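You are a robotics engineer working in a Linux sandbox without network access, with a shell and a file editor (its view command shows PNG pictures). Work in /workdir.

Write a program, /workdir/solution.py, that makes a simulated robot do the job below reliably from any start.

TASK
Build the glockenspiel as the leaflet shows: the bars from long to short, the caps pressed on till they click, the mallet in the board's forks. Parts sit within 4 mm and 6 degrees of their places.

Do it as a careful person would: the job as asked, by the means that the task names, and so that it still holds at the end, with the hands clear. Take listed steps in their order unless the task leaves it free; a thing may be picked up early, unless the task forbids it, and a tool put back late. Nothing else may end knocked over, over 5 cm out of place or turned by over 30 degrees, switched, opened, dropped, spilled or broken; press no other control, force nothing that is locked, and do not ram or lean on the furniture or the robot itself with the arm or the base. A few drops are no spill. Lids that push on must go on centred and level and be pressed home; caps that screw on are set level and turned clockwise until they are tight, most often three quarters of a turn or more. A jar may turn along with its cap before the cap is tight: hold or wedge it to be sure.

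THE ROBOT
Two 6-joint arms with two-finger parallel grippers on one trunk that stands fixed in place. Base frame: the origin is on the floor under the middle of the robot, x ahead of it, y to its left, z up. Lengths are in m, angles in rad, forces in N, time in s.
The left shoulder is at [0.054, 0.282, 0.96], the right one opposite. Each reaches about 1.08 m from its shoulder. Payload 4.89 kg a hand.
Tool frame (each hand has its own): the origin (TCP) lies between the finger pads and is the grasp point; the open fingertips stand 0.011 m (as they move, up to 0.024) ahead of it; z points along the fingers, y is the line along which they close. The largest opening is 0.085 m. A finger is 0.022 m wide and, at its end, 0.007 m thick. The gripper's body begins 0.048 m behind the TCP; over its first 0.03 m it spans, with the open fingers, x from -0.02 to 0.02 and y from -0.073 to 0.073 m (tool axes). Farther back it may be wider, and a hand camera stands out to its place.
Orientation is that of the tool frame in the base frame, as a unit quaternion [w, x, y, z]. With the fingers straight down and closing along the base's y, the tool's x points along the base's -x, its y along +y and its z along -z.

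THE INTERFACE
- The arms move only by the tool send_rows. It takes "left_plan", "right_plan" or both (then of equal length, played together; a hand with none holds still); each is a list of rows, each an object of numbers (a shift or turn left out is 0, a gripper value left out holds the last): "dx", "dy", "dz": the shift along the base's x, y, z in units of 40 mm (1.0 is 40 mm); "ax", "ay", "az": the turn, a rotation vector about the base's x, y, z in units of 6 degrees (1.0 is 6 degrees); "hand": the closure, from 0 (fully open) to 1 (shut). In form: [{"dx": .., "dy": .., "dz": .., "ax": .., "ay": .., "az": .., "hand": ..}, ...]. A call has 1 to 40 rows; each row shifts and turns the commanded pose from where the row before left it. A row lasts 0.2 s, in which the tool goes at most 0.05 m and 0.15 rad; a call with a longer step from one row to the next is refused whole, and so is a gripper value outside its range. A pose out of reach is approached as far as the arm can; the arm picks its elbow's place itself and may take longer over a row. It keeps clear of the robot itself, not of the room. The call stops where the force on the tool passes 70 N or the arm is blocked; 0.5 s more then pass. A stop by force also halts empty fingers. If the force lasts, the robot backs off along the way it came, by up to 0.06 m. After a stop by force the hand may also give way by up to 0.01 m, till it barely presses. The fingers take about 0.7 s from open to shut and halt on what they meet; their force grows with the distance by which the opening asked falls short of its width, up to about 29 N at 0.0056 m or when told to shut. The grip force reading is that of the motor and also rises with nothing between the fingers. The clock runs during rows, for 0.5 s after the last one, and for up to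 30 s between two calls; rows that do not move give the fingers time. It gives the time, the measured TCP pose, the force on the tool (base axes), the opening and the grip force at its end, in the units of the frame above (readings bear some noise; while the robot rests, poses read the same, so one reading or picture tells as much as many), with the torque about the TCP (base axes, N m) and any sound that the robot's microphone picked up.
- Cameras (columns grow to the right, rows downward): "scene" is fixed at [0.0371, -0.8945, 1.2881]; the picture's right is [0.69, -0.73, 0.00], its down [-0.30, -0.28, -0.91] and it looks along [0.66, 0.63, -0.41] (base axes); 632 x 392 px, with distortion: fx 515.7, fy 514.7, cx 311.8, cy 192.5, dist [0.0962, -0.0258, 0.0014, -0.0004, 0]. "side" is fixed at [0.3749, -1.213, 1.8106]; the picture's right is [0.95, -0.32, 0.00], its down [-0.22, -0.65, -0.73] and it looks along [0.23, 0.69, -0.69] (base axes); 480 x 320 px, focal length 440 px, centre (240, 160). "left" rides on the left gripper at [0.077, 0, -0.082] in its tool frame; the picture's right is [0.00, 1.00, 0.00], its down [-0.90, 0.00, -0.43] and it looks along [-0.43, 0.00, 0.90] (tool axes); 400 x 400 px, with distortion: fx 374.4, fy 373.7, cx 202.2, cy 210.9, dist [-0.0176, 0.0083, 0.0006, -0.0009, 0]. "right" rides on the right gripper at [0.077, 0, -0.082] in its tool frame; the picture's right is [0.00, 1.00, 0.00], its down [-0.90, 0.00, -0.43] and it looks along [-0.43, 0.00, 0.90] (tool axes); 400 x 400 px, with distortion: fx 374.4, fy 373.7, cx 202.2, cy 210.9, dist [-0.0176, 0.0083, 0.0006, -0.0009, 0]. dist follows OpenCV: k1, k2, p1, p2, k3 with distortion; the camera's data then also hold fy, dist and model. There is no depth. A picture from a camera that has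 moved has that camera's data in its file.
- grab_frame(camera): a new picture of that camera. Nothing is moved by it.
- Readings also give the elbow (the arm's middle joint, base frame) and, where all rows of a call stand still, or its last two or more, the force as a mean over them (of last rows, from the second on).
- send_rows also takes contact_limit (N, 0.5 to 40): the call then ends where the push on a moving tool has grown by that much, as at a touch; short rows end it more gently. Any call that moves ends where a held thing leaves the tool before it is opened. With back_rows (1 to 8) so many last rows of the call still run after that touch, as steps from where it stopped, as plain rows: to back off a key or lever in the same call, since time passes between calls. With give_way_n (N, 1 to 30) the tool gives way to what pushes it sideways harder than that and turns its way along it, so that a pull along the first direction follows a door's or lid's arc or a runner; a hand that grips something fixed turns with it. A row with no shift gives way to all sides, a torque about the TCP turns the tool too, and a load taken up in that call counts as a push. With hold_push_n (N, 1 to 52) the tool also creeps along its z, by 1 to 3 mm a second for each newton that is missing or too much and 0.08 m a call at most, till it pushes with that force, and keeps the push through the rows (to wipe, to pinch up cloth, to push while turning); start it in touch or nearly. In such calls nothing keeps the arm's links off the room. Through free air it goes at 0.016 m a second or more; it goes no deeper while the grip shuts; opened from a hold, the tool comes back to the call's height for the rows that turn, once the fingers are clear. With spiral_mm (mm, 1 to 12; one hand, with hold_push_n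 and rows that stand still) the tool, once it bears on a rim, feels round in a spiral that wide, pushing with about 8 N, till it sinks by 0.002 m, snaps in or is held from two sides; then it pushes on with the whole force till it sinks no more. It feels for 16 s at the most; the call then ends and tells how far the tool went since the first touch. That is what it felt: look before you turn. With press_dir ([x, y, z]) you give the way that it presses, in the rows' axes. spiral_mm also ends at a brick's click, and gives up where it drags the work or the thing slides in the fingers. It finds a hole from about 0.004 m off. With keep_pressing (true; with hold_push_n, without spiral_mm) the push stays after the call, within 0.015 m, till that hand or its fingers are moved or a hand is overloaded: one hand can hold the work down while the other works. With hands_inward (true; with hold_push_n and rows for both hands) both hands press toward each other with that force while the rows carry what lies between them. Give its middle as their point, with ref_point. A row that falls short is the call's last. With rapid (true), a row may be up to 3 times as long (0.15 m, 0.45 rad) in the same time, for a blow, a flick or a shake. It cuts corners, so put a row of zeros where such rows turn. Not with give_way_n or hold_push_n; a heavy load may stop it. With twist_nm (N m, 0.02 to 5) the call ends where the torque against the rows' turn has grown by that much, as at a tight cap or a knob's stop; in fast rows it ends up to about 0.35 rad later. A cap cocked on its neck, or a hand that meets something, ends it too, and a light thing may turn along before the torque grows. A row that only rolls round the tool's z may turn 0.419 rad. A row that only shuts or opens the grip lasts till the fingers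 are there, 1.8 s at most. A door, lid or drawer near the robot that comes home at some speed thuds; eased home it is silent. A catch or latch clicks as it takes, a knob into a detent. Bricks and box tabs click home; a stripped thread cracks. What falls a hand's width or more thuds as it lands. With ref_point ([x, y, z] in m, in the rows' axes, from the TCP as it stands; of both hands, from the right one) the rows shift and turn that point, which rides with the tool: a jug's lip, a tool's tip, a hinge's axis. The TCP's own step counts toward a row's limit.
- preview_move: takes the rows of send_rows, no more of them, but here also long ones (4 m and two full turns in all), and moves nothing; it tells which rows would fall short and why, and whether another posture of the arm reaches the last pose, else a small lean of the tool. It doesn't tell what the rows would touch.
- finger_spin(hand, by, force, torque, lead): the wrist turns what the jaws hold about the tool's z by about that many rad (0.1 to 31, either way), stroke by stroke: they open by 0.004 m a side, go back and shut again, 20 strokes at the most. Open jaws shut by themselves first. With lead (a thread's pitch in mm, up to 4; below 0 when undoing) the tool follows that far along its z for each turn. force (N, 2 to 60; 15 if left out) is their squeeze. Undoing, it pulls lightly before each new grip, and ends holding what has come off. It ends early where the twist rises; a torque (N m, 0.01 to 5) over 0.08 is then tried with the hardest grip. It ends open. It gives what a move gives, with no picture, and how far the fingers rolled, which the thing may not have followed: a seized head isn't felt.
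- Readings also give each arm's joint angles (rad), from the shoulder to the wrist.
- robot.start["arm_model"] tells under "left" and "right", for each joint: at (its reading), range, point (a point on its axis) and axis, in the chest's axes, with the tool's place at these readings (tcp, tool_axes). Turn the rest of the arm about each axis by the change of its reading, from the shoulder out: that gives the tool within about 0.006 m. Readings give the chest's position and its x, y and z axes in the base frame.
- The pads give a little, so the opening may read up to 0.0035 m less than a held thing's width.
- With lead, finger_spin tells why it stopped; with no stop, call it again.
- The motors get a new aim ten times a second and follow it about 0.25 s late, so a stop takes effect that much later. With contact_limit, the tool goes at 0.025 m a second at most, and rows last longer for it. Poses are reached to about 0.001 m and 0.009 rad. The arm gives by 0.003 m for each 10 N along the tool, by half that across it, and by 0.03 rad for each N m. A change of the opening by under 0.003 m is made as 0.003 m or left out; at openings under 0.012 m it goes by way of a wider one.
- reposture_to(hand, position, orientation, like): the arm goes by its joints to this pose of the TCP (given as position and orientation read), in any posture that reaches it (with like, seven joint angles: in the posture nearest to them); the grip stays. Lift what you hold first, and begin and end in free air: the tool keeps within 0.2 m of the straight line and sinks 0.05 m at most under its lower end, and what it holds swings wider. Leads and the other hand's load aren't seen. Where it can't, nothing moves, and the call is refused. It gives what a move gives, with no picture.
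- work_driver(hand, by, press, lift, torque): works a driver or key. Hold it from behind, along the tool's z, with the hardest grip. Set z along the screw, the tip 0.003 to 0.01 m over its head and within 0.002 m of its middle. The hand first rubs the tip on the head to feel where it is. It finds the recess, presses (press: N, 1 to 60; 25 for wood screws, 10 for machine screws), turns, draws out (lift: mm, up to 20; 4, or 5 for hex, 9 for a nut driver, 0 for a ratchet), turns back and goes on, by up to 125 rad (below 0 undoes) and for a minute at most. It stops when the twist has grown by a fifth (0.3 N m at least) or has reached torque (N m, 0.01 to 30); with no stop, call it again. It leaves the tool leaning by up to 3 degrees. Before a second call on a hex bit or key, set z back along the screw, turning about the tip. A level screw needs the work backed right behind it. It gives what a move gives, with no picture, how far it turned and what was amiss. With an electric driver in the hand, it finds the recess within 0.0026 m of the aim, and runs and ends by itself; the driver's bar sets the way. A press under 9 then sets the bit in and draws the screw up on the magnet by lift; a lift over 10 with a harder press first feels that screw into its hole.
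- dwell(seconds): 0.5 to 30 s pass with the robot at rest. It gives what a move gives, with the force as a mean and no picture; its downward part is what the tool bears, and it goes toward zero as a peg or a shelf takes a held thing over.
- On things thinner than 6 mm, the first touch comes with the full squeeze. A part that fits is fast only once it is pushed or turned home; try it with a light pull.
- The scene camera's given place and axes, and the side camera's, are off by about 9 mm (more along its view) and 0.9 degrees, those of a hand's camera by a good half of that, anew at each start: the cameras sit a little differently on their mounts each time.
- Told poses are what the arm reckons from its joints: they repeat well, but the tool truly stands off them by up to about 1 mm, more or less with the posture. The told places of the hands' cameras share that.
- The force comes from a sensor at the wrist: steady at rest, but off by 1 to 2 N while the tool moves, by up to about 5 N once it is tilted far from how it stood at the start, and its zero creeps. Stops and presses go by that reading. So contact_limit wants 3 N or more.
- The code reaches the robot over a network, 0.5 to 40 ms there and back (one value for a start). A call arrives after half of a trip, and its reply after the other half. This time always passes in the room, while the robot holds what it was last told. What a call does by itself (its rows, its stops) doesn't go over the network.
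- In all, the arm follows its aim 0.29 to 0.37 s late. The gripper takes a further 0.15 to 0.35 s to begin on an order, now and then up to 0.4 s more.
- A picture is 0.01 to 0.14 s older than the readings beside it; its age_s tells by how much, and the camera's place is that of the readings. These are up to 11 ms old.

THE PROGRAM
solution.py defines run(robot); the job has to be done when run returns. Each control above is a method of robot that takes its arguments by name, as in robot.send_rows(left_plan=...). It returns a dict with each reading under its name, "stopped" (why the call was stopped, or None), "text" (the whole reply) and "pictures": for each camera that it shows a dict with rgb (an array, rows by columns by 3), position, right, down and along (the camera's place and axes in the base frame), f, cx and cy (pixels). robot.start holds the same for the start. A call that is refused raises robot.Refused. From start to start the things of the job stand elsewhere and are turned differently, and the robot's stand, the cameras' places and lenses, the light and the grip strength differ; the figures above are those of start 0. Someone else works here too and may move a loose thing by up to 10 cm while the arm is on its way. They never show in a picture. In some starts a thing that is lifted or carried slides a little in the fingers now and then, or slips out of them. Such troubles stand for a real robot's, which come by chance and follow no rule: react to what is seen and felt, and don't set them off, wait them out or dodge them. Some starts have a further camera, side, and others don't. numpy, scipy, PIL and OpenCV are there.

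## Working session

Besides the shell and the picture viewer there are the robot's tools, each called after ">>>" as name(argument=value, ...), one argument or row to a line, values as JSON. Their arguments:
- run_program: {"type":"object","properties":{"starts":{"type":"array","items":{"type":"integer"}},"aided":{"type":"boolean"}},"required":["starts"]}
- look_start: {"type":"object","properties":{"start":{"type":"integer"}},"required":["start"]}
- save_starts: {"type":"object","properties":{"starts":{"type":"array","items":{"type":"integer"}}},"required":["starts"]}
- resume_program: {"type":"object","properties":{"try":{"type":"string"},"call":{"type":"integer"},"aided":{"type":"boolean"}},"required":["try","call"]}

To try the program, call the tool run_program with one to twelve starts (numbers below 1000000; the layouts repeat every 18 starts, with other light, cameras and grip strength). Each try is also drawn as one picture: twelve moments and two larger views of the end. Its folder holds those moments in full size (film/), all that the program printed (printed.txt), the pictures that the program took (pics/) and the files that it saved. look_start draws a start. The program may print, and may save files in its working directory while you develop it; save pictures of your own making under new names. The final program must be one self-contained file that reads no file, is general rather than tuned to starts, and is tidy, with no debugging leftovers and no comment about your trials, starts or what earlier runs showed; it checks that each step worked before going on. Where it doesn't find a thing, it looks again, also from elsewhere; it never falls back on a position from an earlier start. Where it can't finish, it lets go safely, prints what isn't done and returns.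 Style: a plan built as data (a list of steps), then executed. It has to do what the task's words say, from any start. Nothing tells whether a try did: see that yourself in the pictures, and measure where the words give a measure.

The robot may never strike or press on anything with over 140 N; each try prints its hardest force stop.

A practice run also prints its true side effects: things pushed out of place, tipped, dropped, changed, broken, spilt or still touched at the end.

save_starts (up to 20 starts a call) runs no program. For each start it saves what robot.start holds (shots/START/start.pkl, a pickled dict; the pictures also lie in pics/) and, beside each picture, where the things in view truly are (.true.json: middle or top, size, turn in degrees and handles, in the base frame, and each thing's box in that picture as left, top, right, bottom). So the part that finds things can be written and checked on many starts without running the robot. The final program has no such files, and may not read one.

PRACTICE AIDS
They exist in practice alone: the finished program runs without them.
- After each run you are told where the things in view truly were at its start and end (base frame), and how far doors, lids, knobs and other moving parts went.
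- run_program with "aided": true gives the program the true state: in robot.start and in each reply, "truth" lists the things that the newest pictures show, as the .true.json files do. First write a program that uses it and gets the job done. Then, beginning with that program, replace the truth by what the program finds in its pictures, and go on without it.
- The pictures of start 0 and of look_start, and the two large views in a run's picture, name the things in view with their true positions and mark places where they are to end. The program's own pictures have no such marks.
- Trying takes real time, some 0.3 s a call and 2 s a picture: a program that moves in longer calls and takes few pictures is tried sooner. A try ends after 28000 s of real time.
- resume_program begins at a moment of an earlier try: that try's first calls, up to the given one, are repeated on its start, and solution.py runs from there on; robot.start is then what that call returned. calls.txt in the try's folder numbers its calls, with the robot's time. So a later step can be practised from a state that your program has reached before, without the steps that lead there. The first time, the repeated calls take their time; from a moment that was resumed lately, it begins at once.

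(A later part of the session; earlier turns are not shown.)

```bash
cd /workdir && cat src/h_build.py
```

```text
# ---------------------------------------------------------------- building

POISE = 22 * MM
TOUCH = 5.0
WIPE_PUSH, FEEL_PUSH, CAP_PUSH = 3.0, 12.0, 52.0
DOWN = [0, 0, -1]
NUDGES = mm(0, 0, 1.5, -1.5)  # along the held part, where the camera tells its place least well
HELD_SLACKS = {"rail": slack((2, 0.7, 0.7), (0.5, 1.5, 0.5)), "bar": slack((3, 0.7, 1.5), (1.5, 3, 0.7)),
               "cap": slack((3, 0.7, 0.4), (1, 2, 0.01)), "mallet": slack((3, 0.4, 2), (0.01, 3, 0.3))}


def sits_right(part, fit):
    most = slack((3, 2.5, 4), (90, 2.6, 1.6)) if part.kind == "mallet" else slack((3, 3, 3), (4, 3, 4))
    return bool(fit.good(0.5, 10) and np.all(np.abs(fit.off) < most))


class Builder:
    """Takes the parts and fits them, one at a time."""

    def __init__(self, bench):
        self.bench = bench
        self.grasp = None
        self.taken_from = None  # the pose that the last part had when it was taken
        self.left_at = None  # the place where it left the hand

    # ------------------------------------------------------------ taking a part

    def easiest_grasp(self, part):
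        """A grasp for the part, or None; of the caps, which are all alike, for the nearest upright one."""
        bench, goal = self.bench, self.bench.goal(part)
        alike = [cap for cap in bench.loose_caps if bench.stands_upright(cap)] if part.kind == "cap" else [part]
        for place in sorted((other.pose for other in alike), key=lambda place: apart(place[:3, 3], goal[:3, 3])):
            other = next(other for other in bench.parts if other.pose is place)
            other.pose, part.pose = part.pose, place
            if grasp := plan_grasp(part, goal, bench.arms, bench.room(without=part)):
                return grasp
        return None

    def choose(self, part):
        if part.kind != "cap" and part.pose is None:
            self.bench.search(part, self.left_at)
        grasp = self.easiest_grasp(part)
        if grasp is None and part.kind == "cap":
            self.retrieve(part)
            grasp = self.easiest_grasp(part)
        if grasp is None:
            raise Trouble(f"no hand gets at the {part.name}")
        return grasp

    def pick(self, part):
        bench = self.bench
        for _ in range(4):
            grasp = self.choose(part)
            arm, part.pose = grasp.arm, turned(part.pose, grasp.pick_turn)
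            bench.travel(arm, bench.aloft(part.pose @ inverse(grasp.held)), opening=grasp.opening)
            if bench.confirm(part, arm.look()):
                break
        else:
            raise Trouble(f"the {part.name} doesn't stay where it was seen")
        self.grab(grasp)
        self.see_held()

    def grab(self, grasp):
        """Go down on the part from above and shut the fingers on it."""
        arm, part = grasp.arm, grasp.part
        tool = part.pose @ inverse(grasp.held)
        self.bench.forget_stand(part)
        arm.move(raised(tool, 30 * MM))
        if arm.move(tool, contact_limit=TOUCH):
            raise Trouble(f"the fingers met something on their way to the {part.name}")
        arm.grip(0.0)
        grasp.held = inverse(arm.tool) @ part.pose
        self.grasp, self.taken_from, part.pose = grasp, part.pose, None
        if not self.holding():
            self.release()
            raise Trouble(f"the fingers didn't shut on the {part.name}")

    def holding(self):
        return -4.5 * MM < self.grasp.arm.opening - self.grasp.part.hold.width < 3 * MM

    def see_held(self):
        """Measure how the part lies in the hand; gives the view, less what the part hides."""
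        grasp, part = self.grasp, self.grasp.part
        if not self.holding():
            raise Trouble(f"the {part.name} isn't in the hand")
        view = grasp.arm.look()
        stayed, slid = (measure(part.outline, grasp.pose, HELD_SLACKS[part.kind], [view], reaches)
                        for reaches in (NARROW, (24, *WIDE)))
        fit = slid if slid.support > stayed.support + 0.04 and slid.found > stayed.found else stayed
        if fit.good(0.6, 6):
            grasp.held = inverse(grasp.arm.tool) @ fit.pose
        elif part.kind in ("rail", "bar"):  # a cap may not show on a dark ground, nor a ball behind the fingers
            raise Trouble(f"the {part.name} doesn't lie in the hand as it should")
        return view.behind(part.room(grasp.pose))

    # ------------------------------------------------------------ seating it

    def seat(self, height=0.0):
        """The pose that the held part has when it is this high over its seat."""
        grasp = self.grasp
        return raised(turned(self.bench.goal(grasp.part), grasp.seat_turn) @ pose((grasp.nudge, 0, 0)), height)

    def miss(self, height):
        """How far the held part's corners are from where they would be this high over its seat: aside, and up."""
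        ends = corners(self.grasp.part.boxes[0])
        off = apply(self.grasp.pose, ends) - apply(self.seat(height), ends)
        return apart(off, 0).max(), np.abs(off[:, 2]).max()

    def align(self):
        """Bring the held part right over its seat, measuring both in the same pictures."""
        bench, grasp, arm = self.bench, self.grasp, self.grasp.arm
        first = self.seat(50 * MM) @ inverse(grasp.held)
        if grasp.part.kind == "rail":
            end = apply(self.seat(), mm(-PEG_X, 0, 0))
            first = shifted(first, end - apply(first @ arm.mount, (0, -0.04, 0.24)))
        bench.travel(arm, bench.aloft(first, grasp.load), grasp.load)
        views = []
        for _ in range(4):
            views = views[:1] + [self.see_held()]
            if not bench.track(views):
                raise Trouble("the board isn't where it was")
            aside, up = self.miss(POISE)
            if aside < 0.9 * MM and up < 3 * MM:
                return
            target = self.seat(POISE) @ inverse(grasp.held)
            if aside > 10 * MM:
                bench.travel(arm, raised(target, 25 * MM), grasp.load)
            arm.settle(target, apply(grasp.held, corners(grasp.part.boxes[0])))

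    def lower(self):
        """Lower the held part onto its pegs or pins; tells whether it went on."""
        grasp, arm, drop = self.grasp, self.grasp.arm, DROPS[self.grasp.part.kind]
        arm.snapped = False
        arm.move(raised(arm.tool, self.seat(drop)[2, 3] - grasp.pose[2, 3]), contact_limit=TOUCH)
        if grasp.part.kind == "cap":
            if self.miss(0)[1] > 6 * MM:
                arm.send([{}] * 6, hold_push_n=FEEL_PUSH, press_dir=DOWN, spiral_mm=3)
                self.bench.track([self.see_held()])
            grasp.part.clicked = arm.snapped
            aside, up = self.miss(0)
            return arm.snapped or (self.holding() and aside < 4.5 * MM and up < 6 * MM)
        self.see_held()
        aside, up = self.miss(drop)
        return aside < 2.5 * MM + abs(grasp.nudge) and up < 4 * MM

    def release(self):
        """Open the fingers a little and draw them up."""
        arm = self.grasp.arm
        arm.grip(max(self.grasp.part.hold.width, arm.opening, 8 * MM) + RELEASE_SPARE)
        self.grasp, self.left_at = None, arm.tool[:3, 3]
        arm.move(raised(arm.tool, 50 * MM), pace=0.4)

    def inspect(self, part, arm):
        """Tells whether the part is seen on its seat: from where the hand is, or else from round about."""
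        bench, goal = self.bench, self.bench.goal(part)
        views = [arm.look()]
        for looks in ([], SEAT_LOOKS):
            part.pose, part.fitted = goal, True
            fits = bench.track(views + bench.tour(arm, looks, goal[:3, 3]), doubted=[part])
            if fits and sits_right(part, fits[part]):
                return True
        part.pose, part.fitted = None, False
        return False

    def fit(self, part):
        self.pick(part)
        arm = self.grasp.arm
        for self.grasp.nudge in NUDGES:
            self.align()
            if self.lower():
                break
        else:
            raise Trouble(f"the {part.name} won't go on")
        self.release()
        if not self.inspect(part, arm):
            raise Trouble(f"the {part.name} doesn't sit right")
        if part.kind in ("rail", "cap") and abs(self.taken_from[2, 3] - arm.table) < 3 * MM:
            self.bench.vacant.append(self.taken_from[:3, 3])

    def touch_top(self, cap):
        """Set the shut fingertips of one hand on a cap; gives that arm."""
        top = apply(cap.pose, CAP_MIDDLE) + CAP_MIDDLE
        arm, tool = plan_press(top, self.bench.ready_arms(), self.bench.room(without=cap))
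        self.bench.travel(arm, raised(tool, 15 * MM), opening=0.0)
        arm.snapped = False
        arm.move(raised(tool, -3 * MM), contact_limit=TOUCH)
        return arm

    def press(self, cap):
        """Press a cap till it clicks."""
        if cap.clicked:
            return
        arm = self.touch_top(cap)
        arm.send([{}] * 8, hold_push_n=CAP_PUSH, press_dir=DOWN)
        cap.clicked = arm.snapped
        arm.move(raised(arm.tool, 30 * MM), pace=0.4)
        if not cap.clicked:
            raise Trouble(f"{cap.name} didn't click")

    def review(self):
        """Look over the whole instrument; the rails, now covered, are judged by the bars on them."""
        bench, centre = self.bench, self.bench.board.pose[:3, 3] + BARS_TOP * MM * UP
        shown = [part for part in bench.parts if part.kind != "rail"]
        fits = bench.track(bench.tour(bench.nearer_arm(centre), SEAT_LOOKS, centre), doubted=shown)
        amiss = [part.name for part in shown if not (fits and sits_right(part, fits[part]))]
        if amiss:
            raise Trouble("not seen in place: " + ", ".join(amiss))

    # ------------------------------------------------------------ after a mishap

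    def retrieve(self, cap):
        """Find a cap, and work on it till it stands on its hole where it can be taken."""
        bench = self.bench
        for _ in range(7):
            if cap.pose is None or not bench.examine(cap):
                bench.search(cap, self.left_at)
            room = bench.room(without=cap)
            if bench.stands_upright(cap):
                if plan_grasp(cap, bench.goal(cap), bench.arms, room):
                    return
                self.draw_out(cap)
            elif tipping := plan_tipping(cap, bench.vacant, bench.arms, room):
                self.tip_over(*tipping)
            else:
                self.draw_out(cap)
        raise Trouble("a fallen cap couldn't be stood up")

    def tip_over(self, grasp, drop):
        self.bench.travel(grasp.arm, self.bench.aloft(grasp.part.pose @ inverse(grasp.held)), opening=grasp.opening)
        self.grab(grasp)
        self.set_down(drop)

    def draw_out(self, cap):
        """Wipe a cap that the fingers can't get round out into the open."""
        middle = apply(cap.pose, CAP_MIDDLE)
        shift = way_out(middle, self.bench.room(without=cap))
        arm = self.touch_top(cap)
        self.bench.forget_stand(cap)
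        cap.pose, self.left_at = None, middle + shift
        arm.move(shifted(arm.tool, shift), pace=0.08, hold_push_n=WIPE_PUSH, press_dir=DOWN)
        arm.move(raised(arm.tool, 40 * MM), pace=0.4)

    def regroup(self, part=None):
        """Find everything anew, and see to the caps that don't stand where they stood."""
        self.bench.take_stock()
        for cap in self.bench.loose_caps:
            if part in self.bench.caps and not self.bench.stands_upright(cap):
                try:
                    self.retrieve(cap)
                except Trouble as trouble:
                    print(f"Leaving a cap for later: {trouble}.")
                    self.put_back()

    def set_down(self, tool):
        arm = self.grasp.arm
        self.bench.travel(arm, raised(tool, 25 * MM), self.grasp.load)
        arm.move(tool, contact_limit=TOUCH)
        self.grasp.part.pose = self.grasp.pose
        self.release()

    def put_back(self):
        """Set down what the hand still holds where it was taken from."""
        if self.grasp and self.grasp.arm.opening > 2 * MM:
            self.set_down(raised(self.taken_from @ inverse(self.grasp.held), -2 * MM))
        elif self.grasp:
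            self.grasp, self.left_at = None, self.grasp.arm.tool[:3, 3]


# ---------------------------------------------------------------- the plan

TRIES = 4


@dataclass
class Step:
    """What is to be done, the action that does and checks it, and what goes before another try."""
    words: str
    action: callable
    subject: tuple = ()
    afresh: callable = None


def make_plan(bench, builder):
    plan = [Step("find the board", bench.find_board)]
    plan += [Step(f"calibrate the {arm.side} camera", bench.calibrate, (arm,)) for arm in bench.arms]
    plan += [Step("find the leaflet", bench.find_leaflet), Step("find the parts", bench.find_parts)]
    for part in bench.parts:
        plan.append(Step(f"fit the {part.name}", builder.fit, (part,), builder.regroup))
        if part.kind == "cap":
            plan.append(Step(f"press {part.name} home", builder.press, (part,), builder.regroup))
    return plan + [Step("check the instrument", builder.review, (), builder.regroup)]


def carry_out(step, builder):
    """Tells whether the step worked, at once or at a later try."""
    for attempt in range(TRIES):
        try:
            builder.put_back()
            if attempt and step.afresh:
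                step.afresh(*step.subject)
            step.action(*step.subject)
            return True
        except (Trouble, builder.bench.robot.Refused) as trouble:
            print(f"Trying to {step.words}: {trouble}.")
    return False


def run(robot):
    bench = Bench(robot)
    builder = Builder(bench)
    plan = make_plan(bench, builder)
    while plan and carry_out(plan[0], builder):
        plan.pop(0)
    if plan:
        print("Not done:", "; ".join(step.words for step in plan))
    carry_out(Step("clear the hands", bench.park_all), builder)
```

```bash
cd /workdir && cat src/e_arms.py src/f_grasps.py
```

```text
# ---------------------------------------------------------------- the arms

ROW_SHIFT, ROW_TURN, CALL_ROWS = 40 * MM, 6 * DEG, 40
FLANGE, WRIST_SIDE, WRIST_AHEAD = 0.242, 0.134, 0.1
LEAST_STRETCH, MOST_STRETCH, MOST_ROLL = 0.18, 0.808, 160 * DEG
USUAL_TABLE = 0.72  # only where the search begins: each arm measures the table's height for itself


class Trouble(Exception):
    """Something went wrong that another try may mend."""


def between(start, end, share):
    """The pose this share of the way from one pose to another."""
    matrix = pose(turn=share * turn_of(end @ inverse(start))) @ start
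    matrix[:3, 3] = start[:3, 3] + share * (end - start)[:3, 3]
    return matrix


def rows_between(start, end, pace):
    """Rows that lead straight from one pose to another; at pace 1 they are as long as is still smooth."""
    shift, turn = (end - start)[:3, 3] / ROW_SHIFT, turn_of(end @ inverse(start)) / ROW_TURN
    count = int(max(np.linalg.norm(shift), np.linalg.norm(turn) / 1.25) / pace) + 1
    return [dict(zip(("dx", "dy", "dz", "ax", "ay", "az"), (np.r_[shift, turn] / count).tolist()))] * count


class Arm:
    """One arm with its gripper and camera."""

    def __init__(self, robot, side):
        self.robot, self.side, self.reading = robot, side, robot.start
        self.sign = 1 if side == "left" else -1
        self.base = np.add(robot.start["chest position"], robot.start["arm_model"][side]["point"][0])
        self.camera, self.table = Camera(), USUAL_TABLE
        self.snapped = self.bumped = False
        self.mount = inverse(self.tool) @ told_pose(robot.start["pictures"][side])

    def read(self, name):
        return self.reading[f"{self.side}_{name}"]

    @property
    def tool(self):
        return pose(self.read("position"), Rotation.from_quat(np.roll(self.read("orientation"), -1)).as_rotvec())

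    @property
    def opening(self):
        return self.read("width")

    def posture(self, tool):
        """How far the arm is stretched, and its wrist rolled, with the tool at this pose."""
        wrist = tool[:3, 3] - FLANGE * tool[:3, 2] - self.base
        swing = np.arctan2(wrist[1], wrist[0]) + self.sign * np.arcsin(min(1, WRIST_SIDE / np.hypot(*wrist[:2])))
        link = unit(np.cross(tool[:3, 2], heading(swing + np.pi / 2)))
        forearm_end = wrist - WRIST_AHEAD * link
        return np.hypot(forearm_end @ heading(swing), forearm_end[2]), np.arctan2(link @ tool[:3, 1], -link @ tool[:3, 0])

    def reaches(self, tool):
        stretch, roll = self.posture(tool)
        return LEAST_STRETCH < stretch < MOST_STRETCH and abs(roll) < MOST_ROLL

    def bearing(self, place):
        return np.arctan2(*(place - self.base)[1::-1])

    def send(self, rows, **options):
        """Play the rows; tells why they were stopped, if they were."""
        for first in range(0, len(rows), CALL_ROWS):
            plan = {f"{self.side}_plan": rows[first:first + CALL_ROWS]}
            self.reading = self.robot.send_rows(**plan, **options)
            self.snapped |= any(sound in str(self.reading.get("heard")) for sound in ("snap", "click"))
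            if self.reading["stopped"]:
                self.bumped |= "passed its limit" in self.reading["stopped"]
                return self.reading["stopped"]
        return None

    def move(self, *poses, pace=1.0, opening=None, **options):
        """Go straight from pose to pose, setting the opening on the way if one is given; after a bump, by feel."""
        if self.bumped:
            options.setdefault("contact_limit", 15.0)
        rows = [row for leg in zip((self.tool, *poses), poses) for row in rows_between(*leg, pace)]
        if opening is not None:
            rows[0] = {**rows[0], "hand": 1 - opening / FULL_OPENING}
        return self.send(rows, **options)

    def grip(self, opening):
        self.send([{"hand": 1 - opening / FULL_OPENING}])

    def look(self):
        picture = self.robot.grab_frame(camera=self.side)["pictures"][self.side]
        return View(picture, self.camera).behind([(self.tool, box) for box in finger_boxes(self.opening)])

    def settle(self, target, points):
        """Go to the target, and anew from above till these points of the tool's frame are right over their places."""
        self.move(target, pace=0.4)
        for _ in range(5):
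            if apart(apply(self.tool, points), apply(target, points)).max() < 0.45 * MM:
                return
            aim = between(self.tool, target, 0.7)
            self.move(raised(aim, 8 * MM) @ pose(turn=np.array([0.7, 0.7, 1.2]) * DEG), aim, pace=0.12)

    def parking(self, swing):
        """A pose close to the arm's base and high up, in this direction or farther out."""
        swing = self.sign * max(self.sign * swing, 5 * DEG)
        return shifted(stance(swing), self.base + 0.38 * heading(swing) + 0.17 * UP)

    def viewpoint(self, target, distance, yaw, lean, cant=0.0):
        """The tool pose at which the camera has the target in the clear middle of its picture."""
        tool = stance(yaw, lean, cant)
        return shifted(tool, target - apply(tool @ self.mount, (0, -0.08 * distance, distance)))


# ---------------------------------------------------------------- choosing a grasp

LEANS = np.arange(-15, 46, 5) * DEG
CANTS = np.array([0, -6, 6, -12, 12, -17, 17, -22, 22]) * DEG
SPARES = mm(16, 9)
RELEASE_SPARE = 7 * MM
# A bar is let go this far over its seat, since the fingers are as thick as the gap to the next bar.
DROPS = {"rail": 0.0, "bar": 7.5 * MM, "cap": 0.0, "mallet": 0.5 * MM}


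@dataclass
class Grasp:
    """`held` is the part's pose in the tool frame; the turns say which of its like sides is taken and seated."""
    part: Part
    arm: Arm
    held: np.ndarray
    opening: float
    pick_turn: float
    seat_turn: float
    nudge: float = 0.0

    @property
    def load(self):
        return self.part.room(self.held)

    @property
    def pose(self):
        """The held part's pose in the base frame."""
        return self.arm.tool @ self.held


def grip_pose(hold, lean, cant, offset, facing, floor):
    """The tool's pose in a part's frame, with the covered piece of the pads centred on it and the tips over the floor."""
    tool = stance(facing, lean, cant)
    pad = apply(tool, [(x, 0, tip_reach(hold.width) - back) for x in np.linspace(-PAD_HALF, PAD_HALF, 12)
                       for back in np.linspace(0, PAD_LENGTH, 39)])
    lowest = min(apply(tool, corners(box))[:, 2].min() for box in finger_boxes(hold.width + SPARES[-1]))
    height = max(hold.low - hold.width / 4 * abs(np.sin(cant)) - pad[:, 2].min(), floor + 1.2 * MM - lowest)
    covered = pad[pad[:, 2] + height < max(hold.high, pad[:, 2].min() + height + MM)].mean(0)
    return shifted(tool, (offset - covered[0], -covered[1], height))


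def over(tool, height, load=()):
    """The tool pose, raised as far as needed to have the hand and its load at this height or above."""
    lowest = min(apply(frame, corners(box))[:, 2].min() for frame, box in carried(tool, hand_room(0) + list(load)))
    return raised(tool, max(0, height - lowest))


def crowding(tool, opening, room):
    """A cost for how near the hand comes to things; infinite if it would touch one."""
    gap = gaps(carried(tool, hand_room(opening)), room).min(0)
    return np.inf if gap.min() < 0.3 * MM else 12 * np.sum(ramp(-gap, -6 * MM, 0) ** 2)


def strain(arm, tool):
    """A cost for how awkward a pose is for the arm; infinite if it is out of reach."""
    above = raised(tool, 30 * MM)
    if not arm.reaches(above):
        return np.inf
    stretch, roll = arm.posture(above)
    near_limit = max(ramp(stretch, 0.77, MOST_STRETCH), ramp(-stretch, -0.23, -LEAST_STRETCH))
    return 60 * near_limit ** 2 + 10 * stretch + 4 * roll ** 2


def best_turn(arm, frame, turns, grip, openings, room):
    """Cost, turn and opening with which the arm gets best at a part that lies at this pose."""
    tools = [turned(frame, turn) @ grip for turn in turns]
    options = [(strain(arm, tool) + 5 * rank, turn, opening, tool)
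               for turn, tool in zip(turns, tools) for rank, opening in enumerate(openings)]
    best = np.inf, None, None
    for cost, turn, opening, tool in sorted(options, key=lambda option: option[0]):
        if cost < best[0]:
            best = min(best, (cost + crowding(tool, opening, room), turn, opening), key=lambda option: option[0])
    return best


def ways_to_hold(part):
    """Lean, cant, offset and facing of each way to hold the part, after its cost; the plainest way first."""
    hold = part.hold
    cants = CANTS if part.kind in ("bar", "mallet") else CANTS[:1]
    facings = {np.pi: 0, 0.0: 20} if part.kind == "mallet" else {0.0: 0}  # the camera is best on the ball's side
    ways = []
    for lean, cant, offset, facing in product(LEANS, cants, hold.offsets, facings):
        liked_lean, offset_cost = (15, 0.7) if part.kind == "bar" else (5, 0.2)
        slant = abs(lean / DEG - liked_lean)
        cost = 0.5 * slant + 0.03 * slant ** 2 + 3 * abs(cant) / DEG + offset_cost * abs(offset - hold.offsets[0]) / MM
        ways.append((cost + facings[facing], (lean, cant, offset, facing)))
    return sorted(ways)


def plan_grasp(part, goal, arms, room):
    """The easiest grasp by which one arm can take the part and bring it to the goal; None if there is none."""
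    hold = part.hold
    best_cost, best = np.inf, None
    for (cost, way), arm in product(ways_to_hold(part), arms):
        if cost >= best_cost:
            break
        grip = grip_pose(hold, *way, floor=arm.table - part.pose[2, 3])
        if min(gaps([(grip, box) for box in BODY_BOXES], part.room(np.eye(4))).flat) < 2 * MM:
            continue
        seat_cost, seat_turn, _ = best_turn(arm, raised(goal, DROPS[part.kind]), hold.turns, grip,
                                            [hold.width + RELEASE_SPARE], room)
        if cost + seat_cost < best_cost:
            pick_cost, pick_turn, opening = best_turn(arm, part.pose, hold.turns, grip, hold.width + SPARES, room)
            if cost + seat_cost + pick_cost < best_cost:
                best_cost = cost + seat_cost + pick_cost
                best = Grasp(part, arm, inverse(grip), opening, pick_turn, seat_turn)
    return best


# A fallen cap is taken at one lean and set down at another; the difference tips it. Each pair has its cost.
TIPPINGS = [(-55, 35, 0), (35, -55, 5), (-45, 35, 10), (-40, 35, 20), (30, -45, 25),
            (0, 0, 200), (15, 15, 200), (30, 15, 200), (30, 30, 200)]


def plan_tipping(cap, spots, arms, room):
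    """A grasp for a fallen cap, and the tool pose that sets it down on a spot about a quarter turn nearer to upright.

    Where no hand can do that, the cap is only moved, and comes to lie with its top toward the arm.
    None if it can't be taken at all.
    """
    middle, top = apply(cap.pose, CAP_MIDDLE), cap.pose[:3, 2]
    circle = np.arange(12) * 30 * DEG
    best_cost, best = np.inf, None
    for (first, second, cost), arm in product(TIPPINGS, arms):
        lean, opening = first * DEG, cap.hold.width + SPARES[0]
        aside = lean / (55 * DEG) * 5 * MM
        depth = (5.3 * MM - (PAD_HALF - abs(aside)) * abs(np.sin(lean))) / np.cos(lean)
        point = (aside, 0, tip_reach(cap.hold.width) - depth)
        along = np.arctan2(top[1], top[0])
        for yaw in along + (circle if top[2] < -0.9 or first == second else np.array(HALF_TURNS)):
            pick = shifted(stance(yaw, lean), middle - apply(stance(yaw, lean), point))
            held = inverse(pick) @ cap.pose
            rise = (stance(0, second * DEG) @ held)[2, 2] - top[2]
            askew = abs(np.sin(2 * (yaw - along))) * np.hypot(*top[:2])
            pick_cost = cost + 100 * askew + strain(arm, pick) + (np.inf if rise < -0.3 else 0)
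            if pick_cost >= best_cost or (pick_cost := pick_cost + crowding(pick, opening, room)) >= best_cost:
                continue
            for spot, turn in product(spots, circle):
                drop = shifted(stance(turn, second * DEG), spot + CAP_MIDDLE - apply(stance(turn, second * DEG), point))
                drop = over(drop, arm.table + 1.5 * MM)
                total = pick_cost + strain(arm, drop) + 40 * (1 + (drop @ held)[:3, 2] @ heading(arm.bearing(spot)))
                if total < best_cost and (total := total + crowding(drop, opening, room)) < best_cost:
                    best_cost, best = total, (Grasp(cap, arm, held, opening, 0.0, 0.0), drop)
    return best


def plan_press(top, arms, room):
    """An arm, and the pose in which its shut fingertips bear on this point."""
    for yaw, lean, arm in product(np.array([0, 30, -30, 60, -60, 90]) * DEG, LEANS[LEANS >= 0], arms):
        tool = stance(arm.bearing(top) + yaw, lean)
        tool = shifted(tool, top - apply(tool, (0.8 * PAD_HALF * (lean > 0), 0, tip_reach(0))))
        if strain(arm, tool) < 25 + 4 * yaw ** 2 and crowding(raised(tool, 3 * MM), 0, room) < np.inf:
            return arm, tool
    raise Trouble("no hand gets at the cap's top")


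def way_out(middle, room):
    """The level shift that takes a hemmed-in cap farthest from what stands round it."""
    def freedom(shift):
        way = [(level(middle + share * shift), mm((-5, 5), (-5, 5), (0, 5))) for share in (0.15, 0.3, 0.6, 1)]
        return np.clip(gaps(way, around).min(1), -20 * MM, 15 * MM) @ (4, 3, 2, 1)

    around = [(frame, box) for frame, box in room if apply(frame, corners(box))[:, 2].max() > middle[2] - 4 * MM]
    return max((40 * MM * heading(yaw) for yaw in np.arange(24) * 15 * DEG), key=freedom)
```

```bash
cd /workdir && cat src/g_bench.py
```

```text
# ---------------------------------------------------------------- the bench: what lies where

CRUISE = 62 * MM
ELBOW_ROOM = 0.65  # how far to either side of the board the room is taken to be free
# A look: its aim (ahead of a place, and toward the arm's side), the camera's distance, its yaw and lean in degrees.
BOARD_LOOKS = [(0, 0, 0.45, 0, 0), (0, 0.03, 0.33, -50, 10), (-0.05, 0, 0.3, 0, 30), (0, 0, 0.33, 70, 10),
               (-0.14, 0, 0.33, 25, -15)]
STOCK_LOOKS = [(-0.14, 0.03, 0.38, 25, -15), (0.03, 0.03, 0.42, 0, 0), (0.1, 0.22, 0.42, 0, 0),
               (0.12, 0.42, 0.42, 10, 0), (-0.08, 0.42, 0.42, 10, -5), (-0.08, 0.22, 0.42, 30, -5)]
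CAP_LOOKS = [(0, 0, 0.19, yaw, 15) for yaw in (-70, 0, 70)]
SEAT_LOOKS = [(0, 0, 0.28, -40, 10), (0, 0, 0.28, 0, 30), (0, 0, 0.28, 50, 10)]
LEAFLET_LOOKS = [(0.27, 0, 0.6, 5, 30), (0.27, 0, 0.6, 22, 30)]

FIXED_SLACK = np.full(6, 1e-6)
FOUND_SLACK = slack((4, 4, 4), (2, 2, 3))
LEVEL_SLACK = slack((4, 4, 4), (0.1, 0.1, 0.1))
RESTING_SLACK = slack((4, 4, 0.3), (0.1, 0.1, 3))
BOARD_SLACK = slack((3, 3, 0.4), (0.1, 0.1, 1))
PLAY_SLACKS = {"rail": slack((0.4, 0.4, 0.05), (0.02, 0.02, 0.15)), "bar": slack((0.8, 0.8, 0.1), (0.1, 0.1, 0.8)),
               "cap": slack((0.6, 0.6, 0.3), (0.1, 0.1, 0.1)), "mallet": slack((2, 0.7, 0.7), (0.1, 0.3, 0.5))}
DOUBT_SLACK = slack((2, 2, 2), (2, 2, 2))
# The support and the number of edge points with which a loose part counts as found.
EVIDENCE = {"rail": (0.72, 40), "bar": (0.76, 40), "cap": (0.8, 15), "mallet": (0.6, 15)}
HINT = (0.5, 10)
# How a cap may lie: how far it is tipped, and toward where (degrees).
CAP_LIES = [(0, 0), *product([90], range(0, 180, 15)), *product([45], range(0, 360, 30))]
WIDE, NARROW = (14, 9, 5, 3, 2), (5, 3, 2)


class Bench:
    """The arms, and what is known of the things on the table."""

    def __init__(self, robot):
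        self.robot = robot
        self.arms = [Arm(robot, side) for side in ("left", "right")]
        self.board, self.mallet = make_board(), make_mallet()
        self.rails = [make_rail("red", 1), make_rail("green", -1)]
        self.bars = [make_bar(index) for index in range(8)]
        self.caps = [make_cap(index) for index in range(8)]
        self.parts = [*self.rails, *self.bars, *self.caps, self.mallet]
        self.leaflet = []
        self.stands = []  # places where a cap is known to stand on its hole
        self.mirages = []  # places where something only looked like a cap
        self.vacant = []  # places on the table that a part was taken from
        self.busy = None  # the arm that is out over the table

    @property
    def table(self):
        return (self.busy or self.arms[0]).table

    @property
    def built(self):
        return [self.board] + [part for part in self.parts if part.fitted]

    @property
    def loose_caps(self):
        return [cap for cap in self.caps if not cap.fitted]

    def facing(self, place):
        """The frame on the table under this place whose x points away from the robot."""
        return level((*place[:2], self.table), np.arctan2(place[1], place[0]))

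    def room(self, without=None):
        """The room that everything known takes, but for one part."""
        room = [(raised(np.eye(4), self.table), np.array([(-2, 2), (-2, 2), (-0.1, 0)]))] + self.leaflet
        if self.board.pose is not None:
            frame = self.facing(self.board.pose[:3, 3])
            room += [(frame, np.array([(-2, 2), (side * ELBOW_ROOM, side * 2), (0, 2)])) for side in (-1, 1)]
        for part in [self.board] + self.parts:
            if part.pose is not None and part is not without:
                room += part.room()
            if part.rack_pose is not None:
                room += [(part.rack_pose, box) for box in part.rack]
        return room

    # ------------------------------------------------------------ getting about

    def park(self, arm):
        known = self.board.pose is not None
        swing = arm.bearing(self.board.pose[:3, 3]) + arm.sign * 35 * DEG if known else arm.bearing(arm.tool[:3, 3])
        self.travel(arm, arm.parking(swing), opening=FULL_OPENING)
        self.busy = None

    def park_all(self):
        for arm in self.ready_arms():
            self.park(arm)

    def aloft(self, tool, load=()):
        return over(tool, self.table + CRUISE, load)

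    def travel(self, arm, target, load=(), opening=None):
        """Go up, across and down to the target, by a way that is in reach and clear of the leaflet."""
        if self.busy not in (None, arm):
            self.park(self.busy)
        self.busy = arm
        start, end = self.aloft(arm.tool, load), self.aloft(target, load)
        shape = hand_room(arm.opening) + list(load)

        def fault(middle):
            way = [between(*leg, share) for leg in ((start, middle), (middle, end)) for share in np.arange(1, 6) / 6]
            near = [gaps(carried(tool, shape), self.leaflet).min() < 10 * MM for tool in way if self.leaflet]
            return sum(not arm.reaches(tool) for tool in way) + 10 * sum(near)

        half = between(start, end, 0.5)
        inward = -heading(arm.bearing(half[:3, 3]))
        middles = [pose(half[:3, 3] + pull * inward, turn_of(level((0, 0, 0), turn) @ half))
                   for turn in HALF_TURNS for pull in (0, 0.05, 0.1, 0.15, 0.2)]
        middle = middles[0] if fault(middles[0]) == 0 else min(middles, key=fault)
        stopped = start[2, 3] > arm.tool[2, 3] + 3 * MM and arm.move(start, pace=0.5)
        stopped = stopped or arm.move(middle, end, target, pace=0.6 if load else 1.0, opening=opening)
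        if stopped and "left the tool" in stopped:
            raise Trouble("it slipped out of the fingers")
        if stopped or np.linalg.norm((arm.tool - target)[:3, 3]) > 10 * MM:
            raise Trouble(f"the {arm.side} arm didn't get through ({stopped or 'it fell short'})")

    def look_at(self, arm, target, distance, yaw=0.0, lean=0.0):
        """A view of the target, as near to the wished direction as the arm gets; None if it can't be had."""
        for more in np.arange(0, 46 * DEG - lean, 5 * DEG):
            tool = arm.viewpoint(target, distance, arm.bearing(target) + yaw * (1 - more / (70 * DEG)), lean + more)
            if arm.reaches(tool) and crowding(tool, FULL_OPENING, self.room()) == 0:
                self.travel(arm, tool, opening=FULL_OPENING)
                return arm.look()
        return None

    def tour(self, arm, looks, centre):
        """Views for a list of looks round `centre`."""
        frame = raised(self.facing(centre), centre[2] - self.table)
        views = [self.look_at(arm, apply(frame, (ahead, arm.sign * aside, 0)), distance, arm.sign * yaw * DEG, lean * DEG)
                 for ahead, aside, distance, yaw, lean in looks]
        return [view for view in views if view]

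    def nearer_arm(self, place):
        return min(self.arms, key=lambda arm: apart(arm.base, place) - 0.1 * (arm is self.busy))

    def ready_arms(self):
        """The arms, the one that is out over the table first."""
        return sorted(self.arms, key=lambda arm: arm is not self.busy)

    def arms_by_nearness(self):
        return sorted(self.arms, key=lambda arm: apart(arm.base, self.board.pose[:3, 3]))

    # ------------------------------------------------------------ surveys

    def board_guesses(self):
        """Places where the board may be, the likeliest first: from the scene camera, then between the hands."""
        picture = self.robot.grab_frame(camera="scene")["pictures"]["scene"]
        view = View(picture, Camera(gains=grey_balance([picture])))
        middle = np.mean([self.robot.start[f"{arm.side}_position"] for arm in self.arms], axis=0)
        fits = [measure(self.board.outline, guess, slack((20, 20, 5), (1, 1, 5)), [view], (6, 4, 3, 2))
                for guess in spot(self.board.patch, [view], np.r_[middle[:2], self.table], 0.7, most=5, least=0.1)]
        seen = [fit.pose[:3, 3] for fit in sorted(fits, key=lambda fit: -fit.support) if fit.good(0.5, 50)]
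        ahead = np.arctan2(middle[1], middle[0])
        return seen + [0.8 * heading(ahead + turn * DEG) + self.table * UP for turn in (0, -10, 10, -20, 20)]

    def find_board(self):
        self.park_all()
        for place in self.board_guesses():
            for view in self.tour(self.nearer_arm(place), BOARD_LOOKS[:1], place):
                view.camera.gains = grey_balance([view.picture])
                for guess in spot(self.board.patch, [view], np.r_[place[:2], self.table], 0.4):
                    fit = measure(self.board.outline, guess, slack((10, 10, 20), (1, 1, 3)), [view], WIDE)
                    if fit.good(0.72, 280):
                        self.board.pose = level(fit.pose[:3, 3], yaw_of(fit.pose))
                        self.park_all()
                        return
        raise Trouble("the board is nowhere to be seen")

    def calibrate(self, arm):
        """Learn the camera's mounting and the table's height from views of the bare board and of the fingers."""
        views = self.tour(arm, BOARD_LOOKS, self.board.pose[:3, 3])
        if len(views) < 3:
            return
        arm.camera.gains = grey_balance([view.picture for view in views])
        guess = (spot(self.board.patch, views, self.board.pose[:3, 3], 0.35, most=1) or [self.board.pose])[0]
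        fit = Fit(self.board.outline, guess, slack((10, 10, 20), (0.05, 0.05, 3)), views)
        solve([fit], (20, 14, 10, 6, 4), arm.camera)
        pads = [Fit([Pads(arm.opening)], view.told @ inverse(arm.mount), FIXED_SLACK, [View(view.picture, arm.camera)])
                for view in views]
        solve([fit, *pads], (12, 8, 5, 3, 2, 2), arm.camera)
        if not fit.good(0.8, 600):
            arm.camera.offset = np.eye(4)
            raise Trouble(f"the {arm.side} camera's views of the board don't agree")
        self.board.pose, arm.table = forks_ahead(fit.pose, views), fit.pose[2, 3]

    def find_leaflet(self):
        for arm in self.arms_by_nearness():
            pair = self.tour(arm, LEAFLET_LOOKS, self.board.pose[:3, 3] + 0.1 * UP)
            self.leaflet = leaflet_room(standing_points(*pair), arm.table) if len(pair) == 2 else []
            if self.leaflet:
                return

    def take_stock(self):
        """Look over the whole table, and find the instrument and all loose parts anew."""
        loose = [part for part in self.parts if not part.fitted]
        views = [view for arm in self.arms_by_nearness() for view in self.tour(arm, STOCK_LOOKS, self.board.pose[:3, 3])]
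        self.follow_board(views)
        centre, self.mirages = self.board.pose[:3, 3], []
        for part in loose:
            part.pose = None
        for part in loose:
            if part.kind != "cap":
                self.find(part, views, centre, 0.72)
        for cap, fit in zip(self.loose_caps, self.candidates(make_cap(0), views, centre, 0.72, most=40)):
            cap.pose = fit.pose

    def find_parts(self):
        self.take_stock()
        self.stands = [cap.pose[:3, 3] for cap in self.caps if cap.pose is not None]
        for part in self.parts:
            if part.pose is None:
                try:
                    self.search(part)
                except Trouble as trouble:
                    print(f"To be looked for again at its turn: {trouble}.")

    # ------------------------------------------------------------ loose parts

    def among_others(self, part, frame):
        """The part's outline at this pose, less what other parts hide."""
        return [Piece(part.outline, carried(inverse(frame), self.room(without=part)[1:]))]

    def measure_loose(self, part, guess, views, reaches=WIDE, swing=8 * DEG):
        """Fit a loose part as lying the way it is guessed to, or higher or tilted if that fits much better."""
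        rest = min(self.table + np.array(part.rests), key=lambda height: abs(height - guess[2, 3]))
        if abs(rest - guess[2, 3]) < 3.5 * MM and tilt_of(guess) < 2 * DEG:
            guess = level((*guess[:2, 3], rest), yaw_of(guess))
        outline = self.among_others(part, guess)
        fit = measure(outline, guess, RESTING_SLACK, views, reaches)
        if part.kind != "cap" and not fit.good(0.9):
            free = measure(outline, fit.pose, LEVEL_SLACK if part.kind == "mallet" else FOUND_SLACK, views, reaches)
            fit = free if free.support > fit.support + 0.1 else fit
        if part.kind == "mallet" and fit.good(0.6):
            aim_stick(fit, swing)
        return fit

    def may_be_cap(self, cap, guess):
        """Whether something bears a cap at this pose, and the place isn't that of another cap or of a mirage."""
        bearers = [self.room()[0]] + [box for part in self.built if part.kind != "cap" for box in part.room()]
        known = [other.pose[:3, 3] for other in self.caps if other is not cap and other.pose is not None]
        return (gaps(cap.room(raised(guess, -3 * MM)), bearers).min() < 0
                and all(apart(guess[:3, 3], place) > 10 * MM for place in known + self.mirages))

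    def candidates(self, part, views, centre, reach, most=12, evidence=None):
        """Good fits of the part round `centre` where no other part is known to be, the best first."""
        fits = []
        for rest in part.rests:
            for guess in spot(part.patch, views, np.r_[centre[:2], self.table + rest], reach, most):
                near = showing(views, guess[:3, 3])
                if near and part.kind == "mallet":
                    fits.append(self.measure_loose(part, guess @ pose(-BALL), near, swing=np.pi))
                elif near and part.kind != "cap":
                    fits.append(self.measure_loose(part, guess, near))
                elif near and self.may_be_cap(part, guess):
                    fits.append(self.measure_loose(part, guess, near, NARROW))
            if part.kind != "cap" and any(fit.good(0.9, 60) for fit in fits):
                break
        taken = [box for other in [self.board] + self.parts if other is not part and other.pose is not None for box in other.room()]
        for fit in sorted(fits, key=lambda fit: -fit.support * min(1, fit.count / 40) - 0.1 * (fit.slack is RESTING_SLACK)):
            if fit.good(*evidence or EVIDENCE[part.kind]) and gaps(part.room(fit.pose), taken).min() > -3 * MM:
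                taken += part.room(fit.pose)
                yield fit

    def find(self, part, views, centre, reach, evidence=None):
        fit = next(self.candidates(part, views, centre, reach, evidence=evidence), None)
        part.pose = fit.pose if fit else None
        if fit and abs(fit.pose[2, 3] - self.table - part.rests[0]) < 3 * MM:
            part.rack_pose = fit.pose
        return fit is not None

    def confirm(self, part, view):
        """Measure a loose part in a close view; tells whether it lies where it was thought to."""
        was = part.pose
        fit = self.measure_loose(part, was, [view])
        if fit.good(0.65):
            part.pose = fit.pose
            return True
        if not self.find(part, [view], was[:3, 3], 0.2):
            self.search(part, was[:3, 3])
        return False

    def stands_upright(self, cap):
        return cap.pose is not None and any(apart(cap.pose[:3, 3], place) < 6 * MM for place in self.stands)

    def forget_stand(self, part):
        self.stands = [place for place in self.stands if apart(part.pose[:3, 3], place) > 6 * MM]

    def examine(self, cap):
        """See from close by how a cap lies; tells whether it is there at all."""
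        middle = apply(cap.pose, CAP_MIDDLE)
        views = self.tour(self.nearer_arm(middle), CAP_LOOKS, middle)
        self.forget_stand(cap)
        lies = [tipped(level((*middle[:2], rest), yaw * DEG), tip * DEG) for rest in self.table + np.array(cap.rests)
                if abs(rest - middle[2]) < 20 * MM for tip, yaw in CAP_LIES]
        score, found = max((match(self.among_others(cap, lie), lie, views) for lie in lies), key=lambda tried: tried[0])
        cap.pose = hole_end(found, views) if score > 0.7 else None
        if cap.pose is None:
            self.mirages.append(middle)
        elif tilt_of(cap.pose) < 10 * DEG:
            self.stands.append(cap.pose[:3, 3])
        return cap.pose is not None

    def search(self, part, near=None):
        """Look for a part from ever new places, first round `near`, then all over the table."""
        frame = self.facing(self.board.pose[:3, 3])
        places = [apply(frame, (ahead, aside, 0)) for ahead in (-0.14, 0.1) for aside in (-0.4, -0.2, 0, 0.2, 0.4)]
        if near is not None:
            places = [np.r_[near[:2], self.table]] + sorted(places, key=lambda place: apart(place, near))
        for (yaw, lean), place in product(((0, -10), (50, 0)), places):
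            arm = self.nearer_arm(place)
            view = self.look_at(arm, place, 0.34, arm.sign * yaw * DEG, lean * DEG)
            while view and self.find(part, [view], place, 0.25, HINT if part.kind == "cap" else None):
                if part.kind != "cap" or self.examine(part):
                    return
        raise Trouble(f"the {part.name} is nowhere to be seen")

    # ------------------------------------------------------------ the instrument

    def track(self, views, guess=None, doubted=()):
        """Measure the board and all that is on it, each part within its play unless it is doubted.

        Gives each part's fit, or None if the views don't show the instrument there.
        """
        def outline(part):
            others = [box for other in self.built if other is not part for box in other.room()]
            return [Piece(part.outline, carried(inverse(part.pose), others))]

        guess = self.board.pose if guess is None else guess
        board = Fit(outline(self.board), level((*guess[:2, 3], self.table), yaw_of(guess)), BOARD_SLACK, views)
        fits = {self.board: board}
        for part in self.built[1:]:
            fits[part] = Fit(outline(part), part.seat, DOUBT_SLACK if part in doubted else PLAY_SLACKS[part.kind], views, board)
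        solve(list(fits.values()), WIDE)
        if self.mallet in doubted:
            aim_stick(fits[self.mallet], 8 * DEG, 6 * DEG if len(views) > 1 else 0)
        sure = [fit for part, fit in fits.items() if part not in doubted]
        if sum(fit.found for fit in sure) < max(20, 0.6 * sum(fit.visible for fit in sure)):
            return None
        for part, fit in fits.items():
            part.pose = fit.pose
        return fits

    def follow_board(self, views):
        """Measure the instrument, also where it has been moved since it was last seen."""
        was = self.board.pose
        views = showing(views, was[:3, 3], most=4)
        if self.track(views):
            return
        for guess in spot(self.board.patch, views, was[:3, 3], 0.4, least=0.1):
            if self.track(views, guess if guess[:2, 0] @ was[:2, 0] > 0 else turned(guess, np.pi)):
                return
        raise Trouble("the board isn't to be seen")

    def goal(self, part):
        """Where the part belongs now: bars and caps go by the pins, the rest by the board."""
        seat = self.board.pose @ part.seat
        if part.kind in ("bar", "cap") and all(rail.fitted for rail in self.rails):
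            index = (self.bars if part.kind == "bar" else self.caps).index(part)
            back, front = (apply(rail.pose, mm(PIN_XS[index], 0, FELT_TOP)) for rail in self.rails)
            if part.kind == "cap":
                return level(back + BAR_TOP * MM * UP, yaw_of(seat))
            return level((back + front) / 2, np.arctan2(*(back - front)[1::-1]))
        return seat
```

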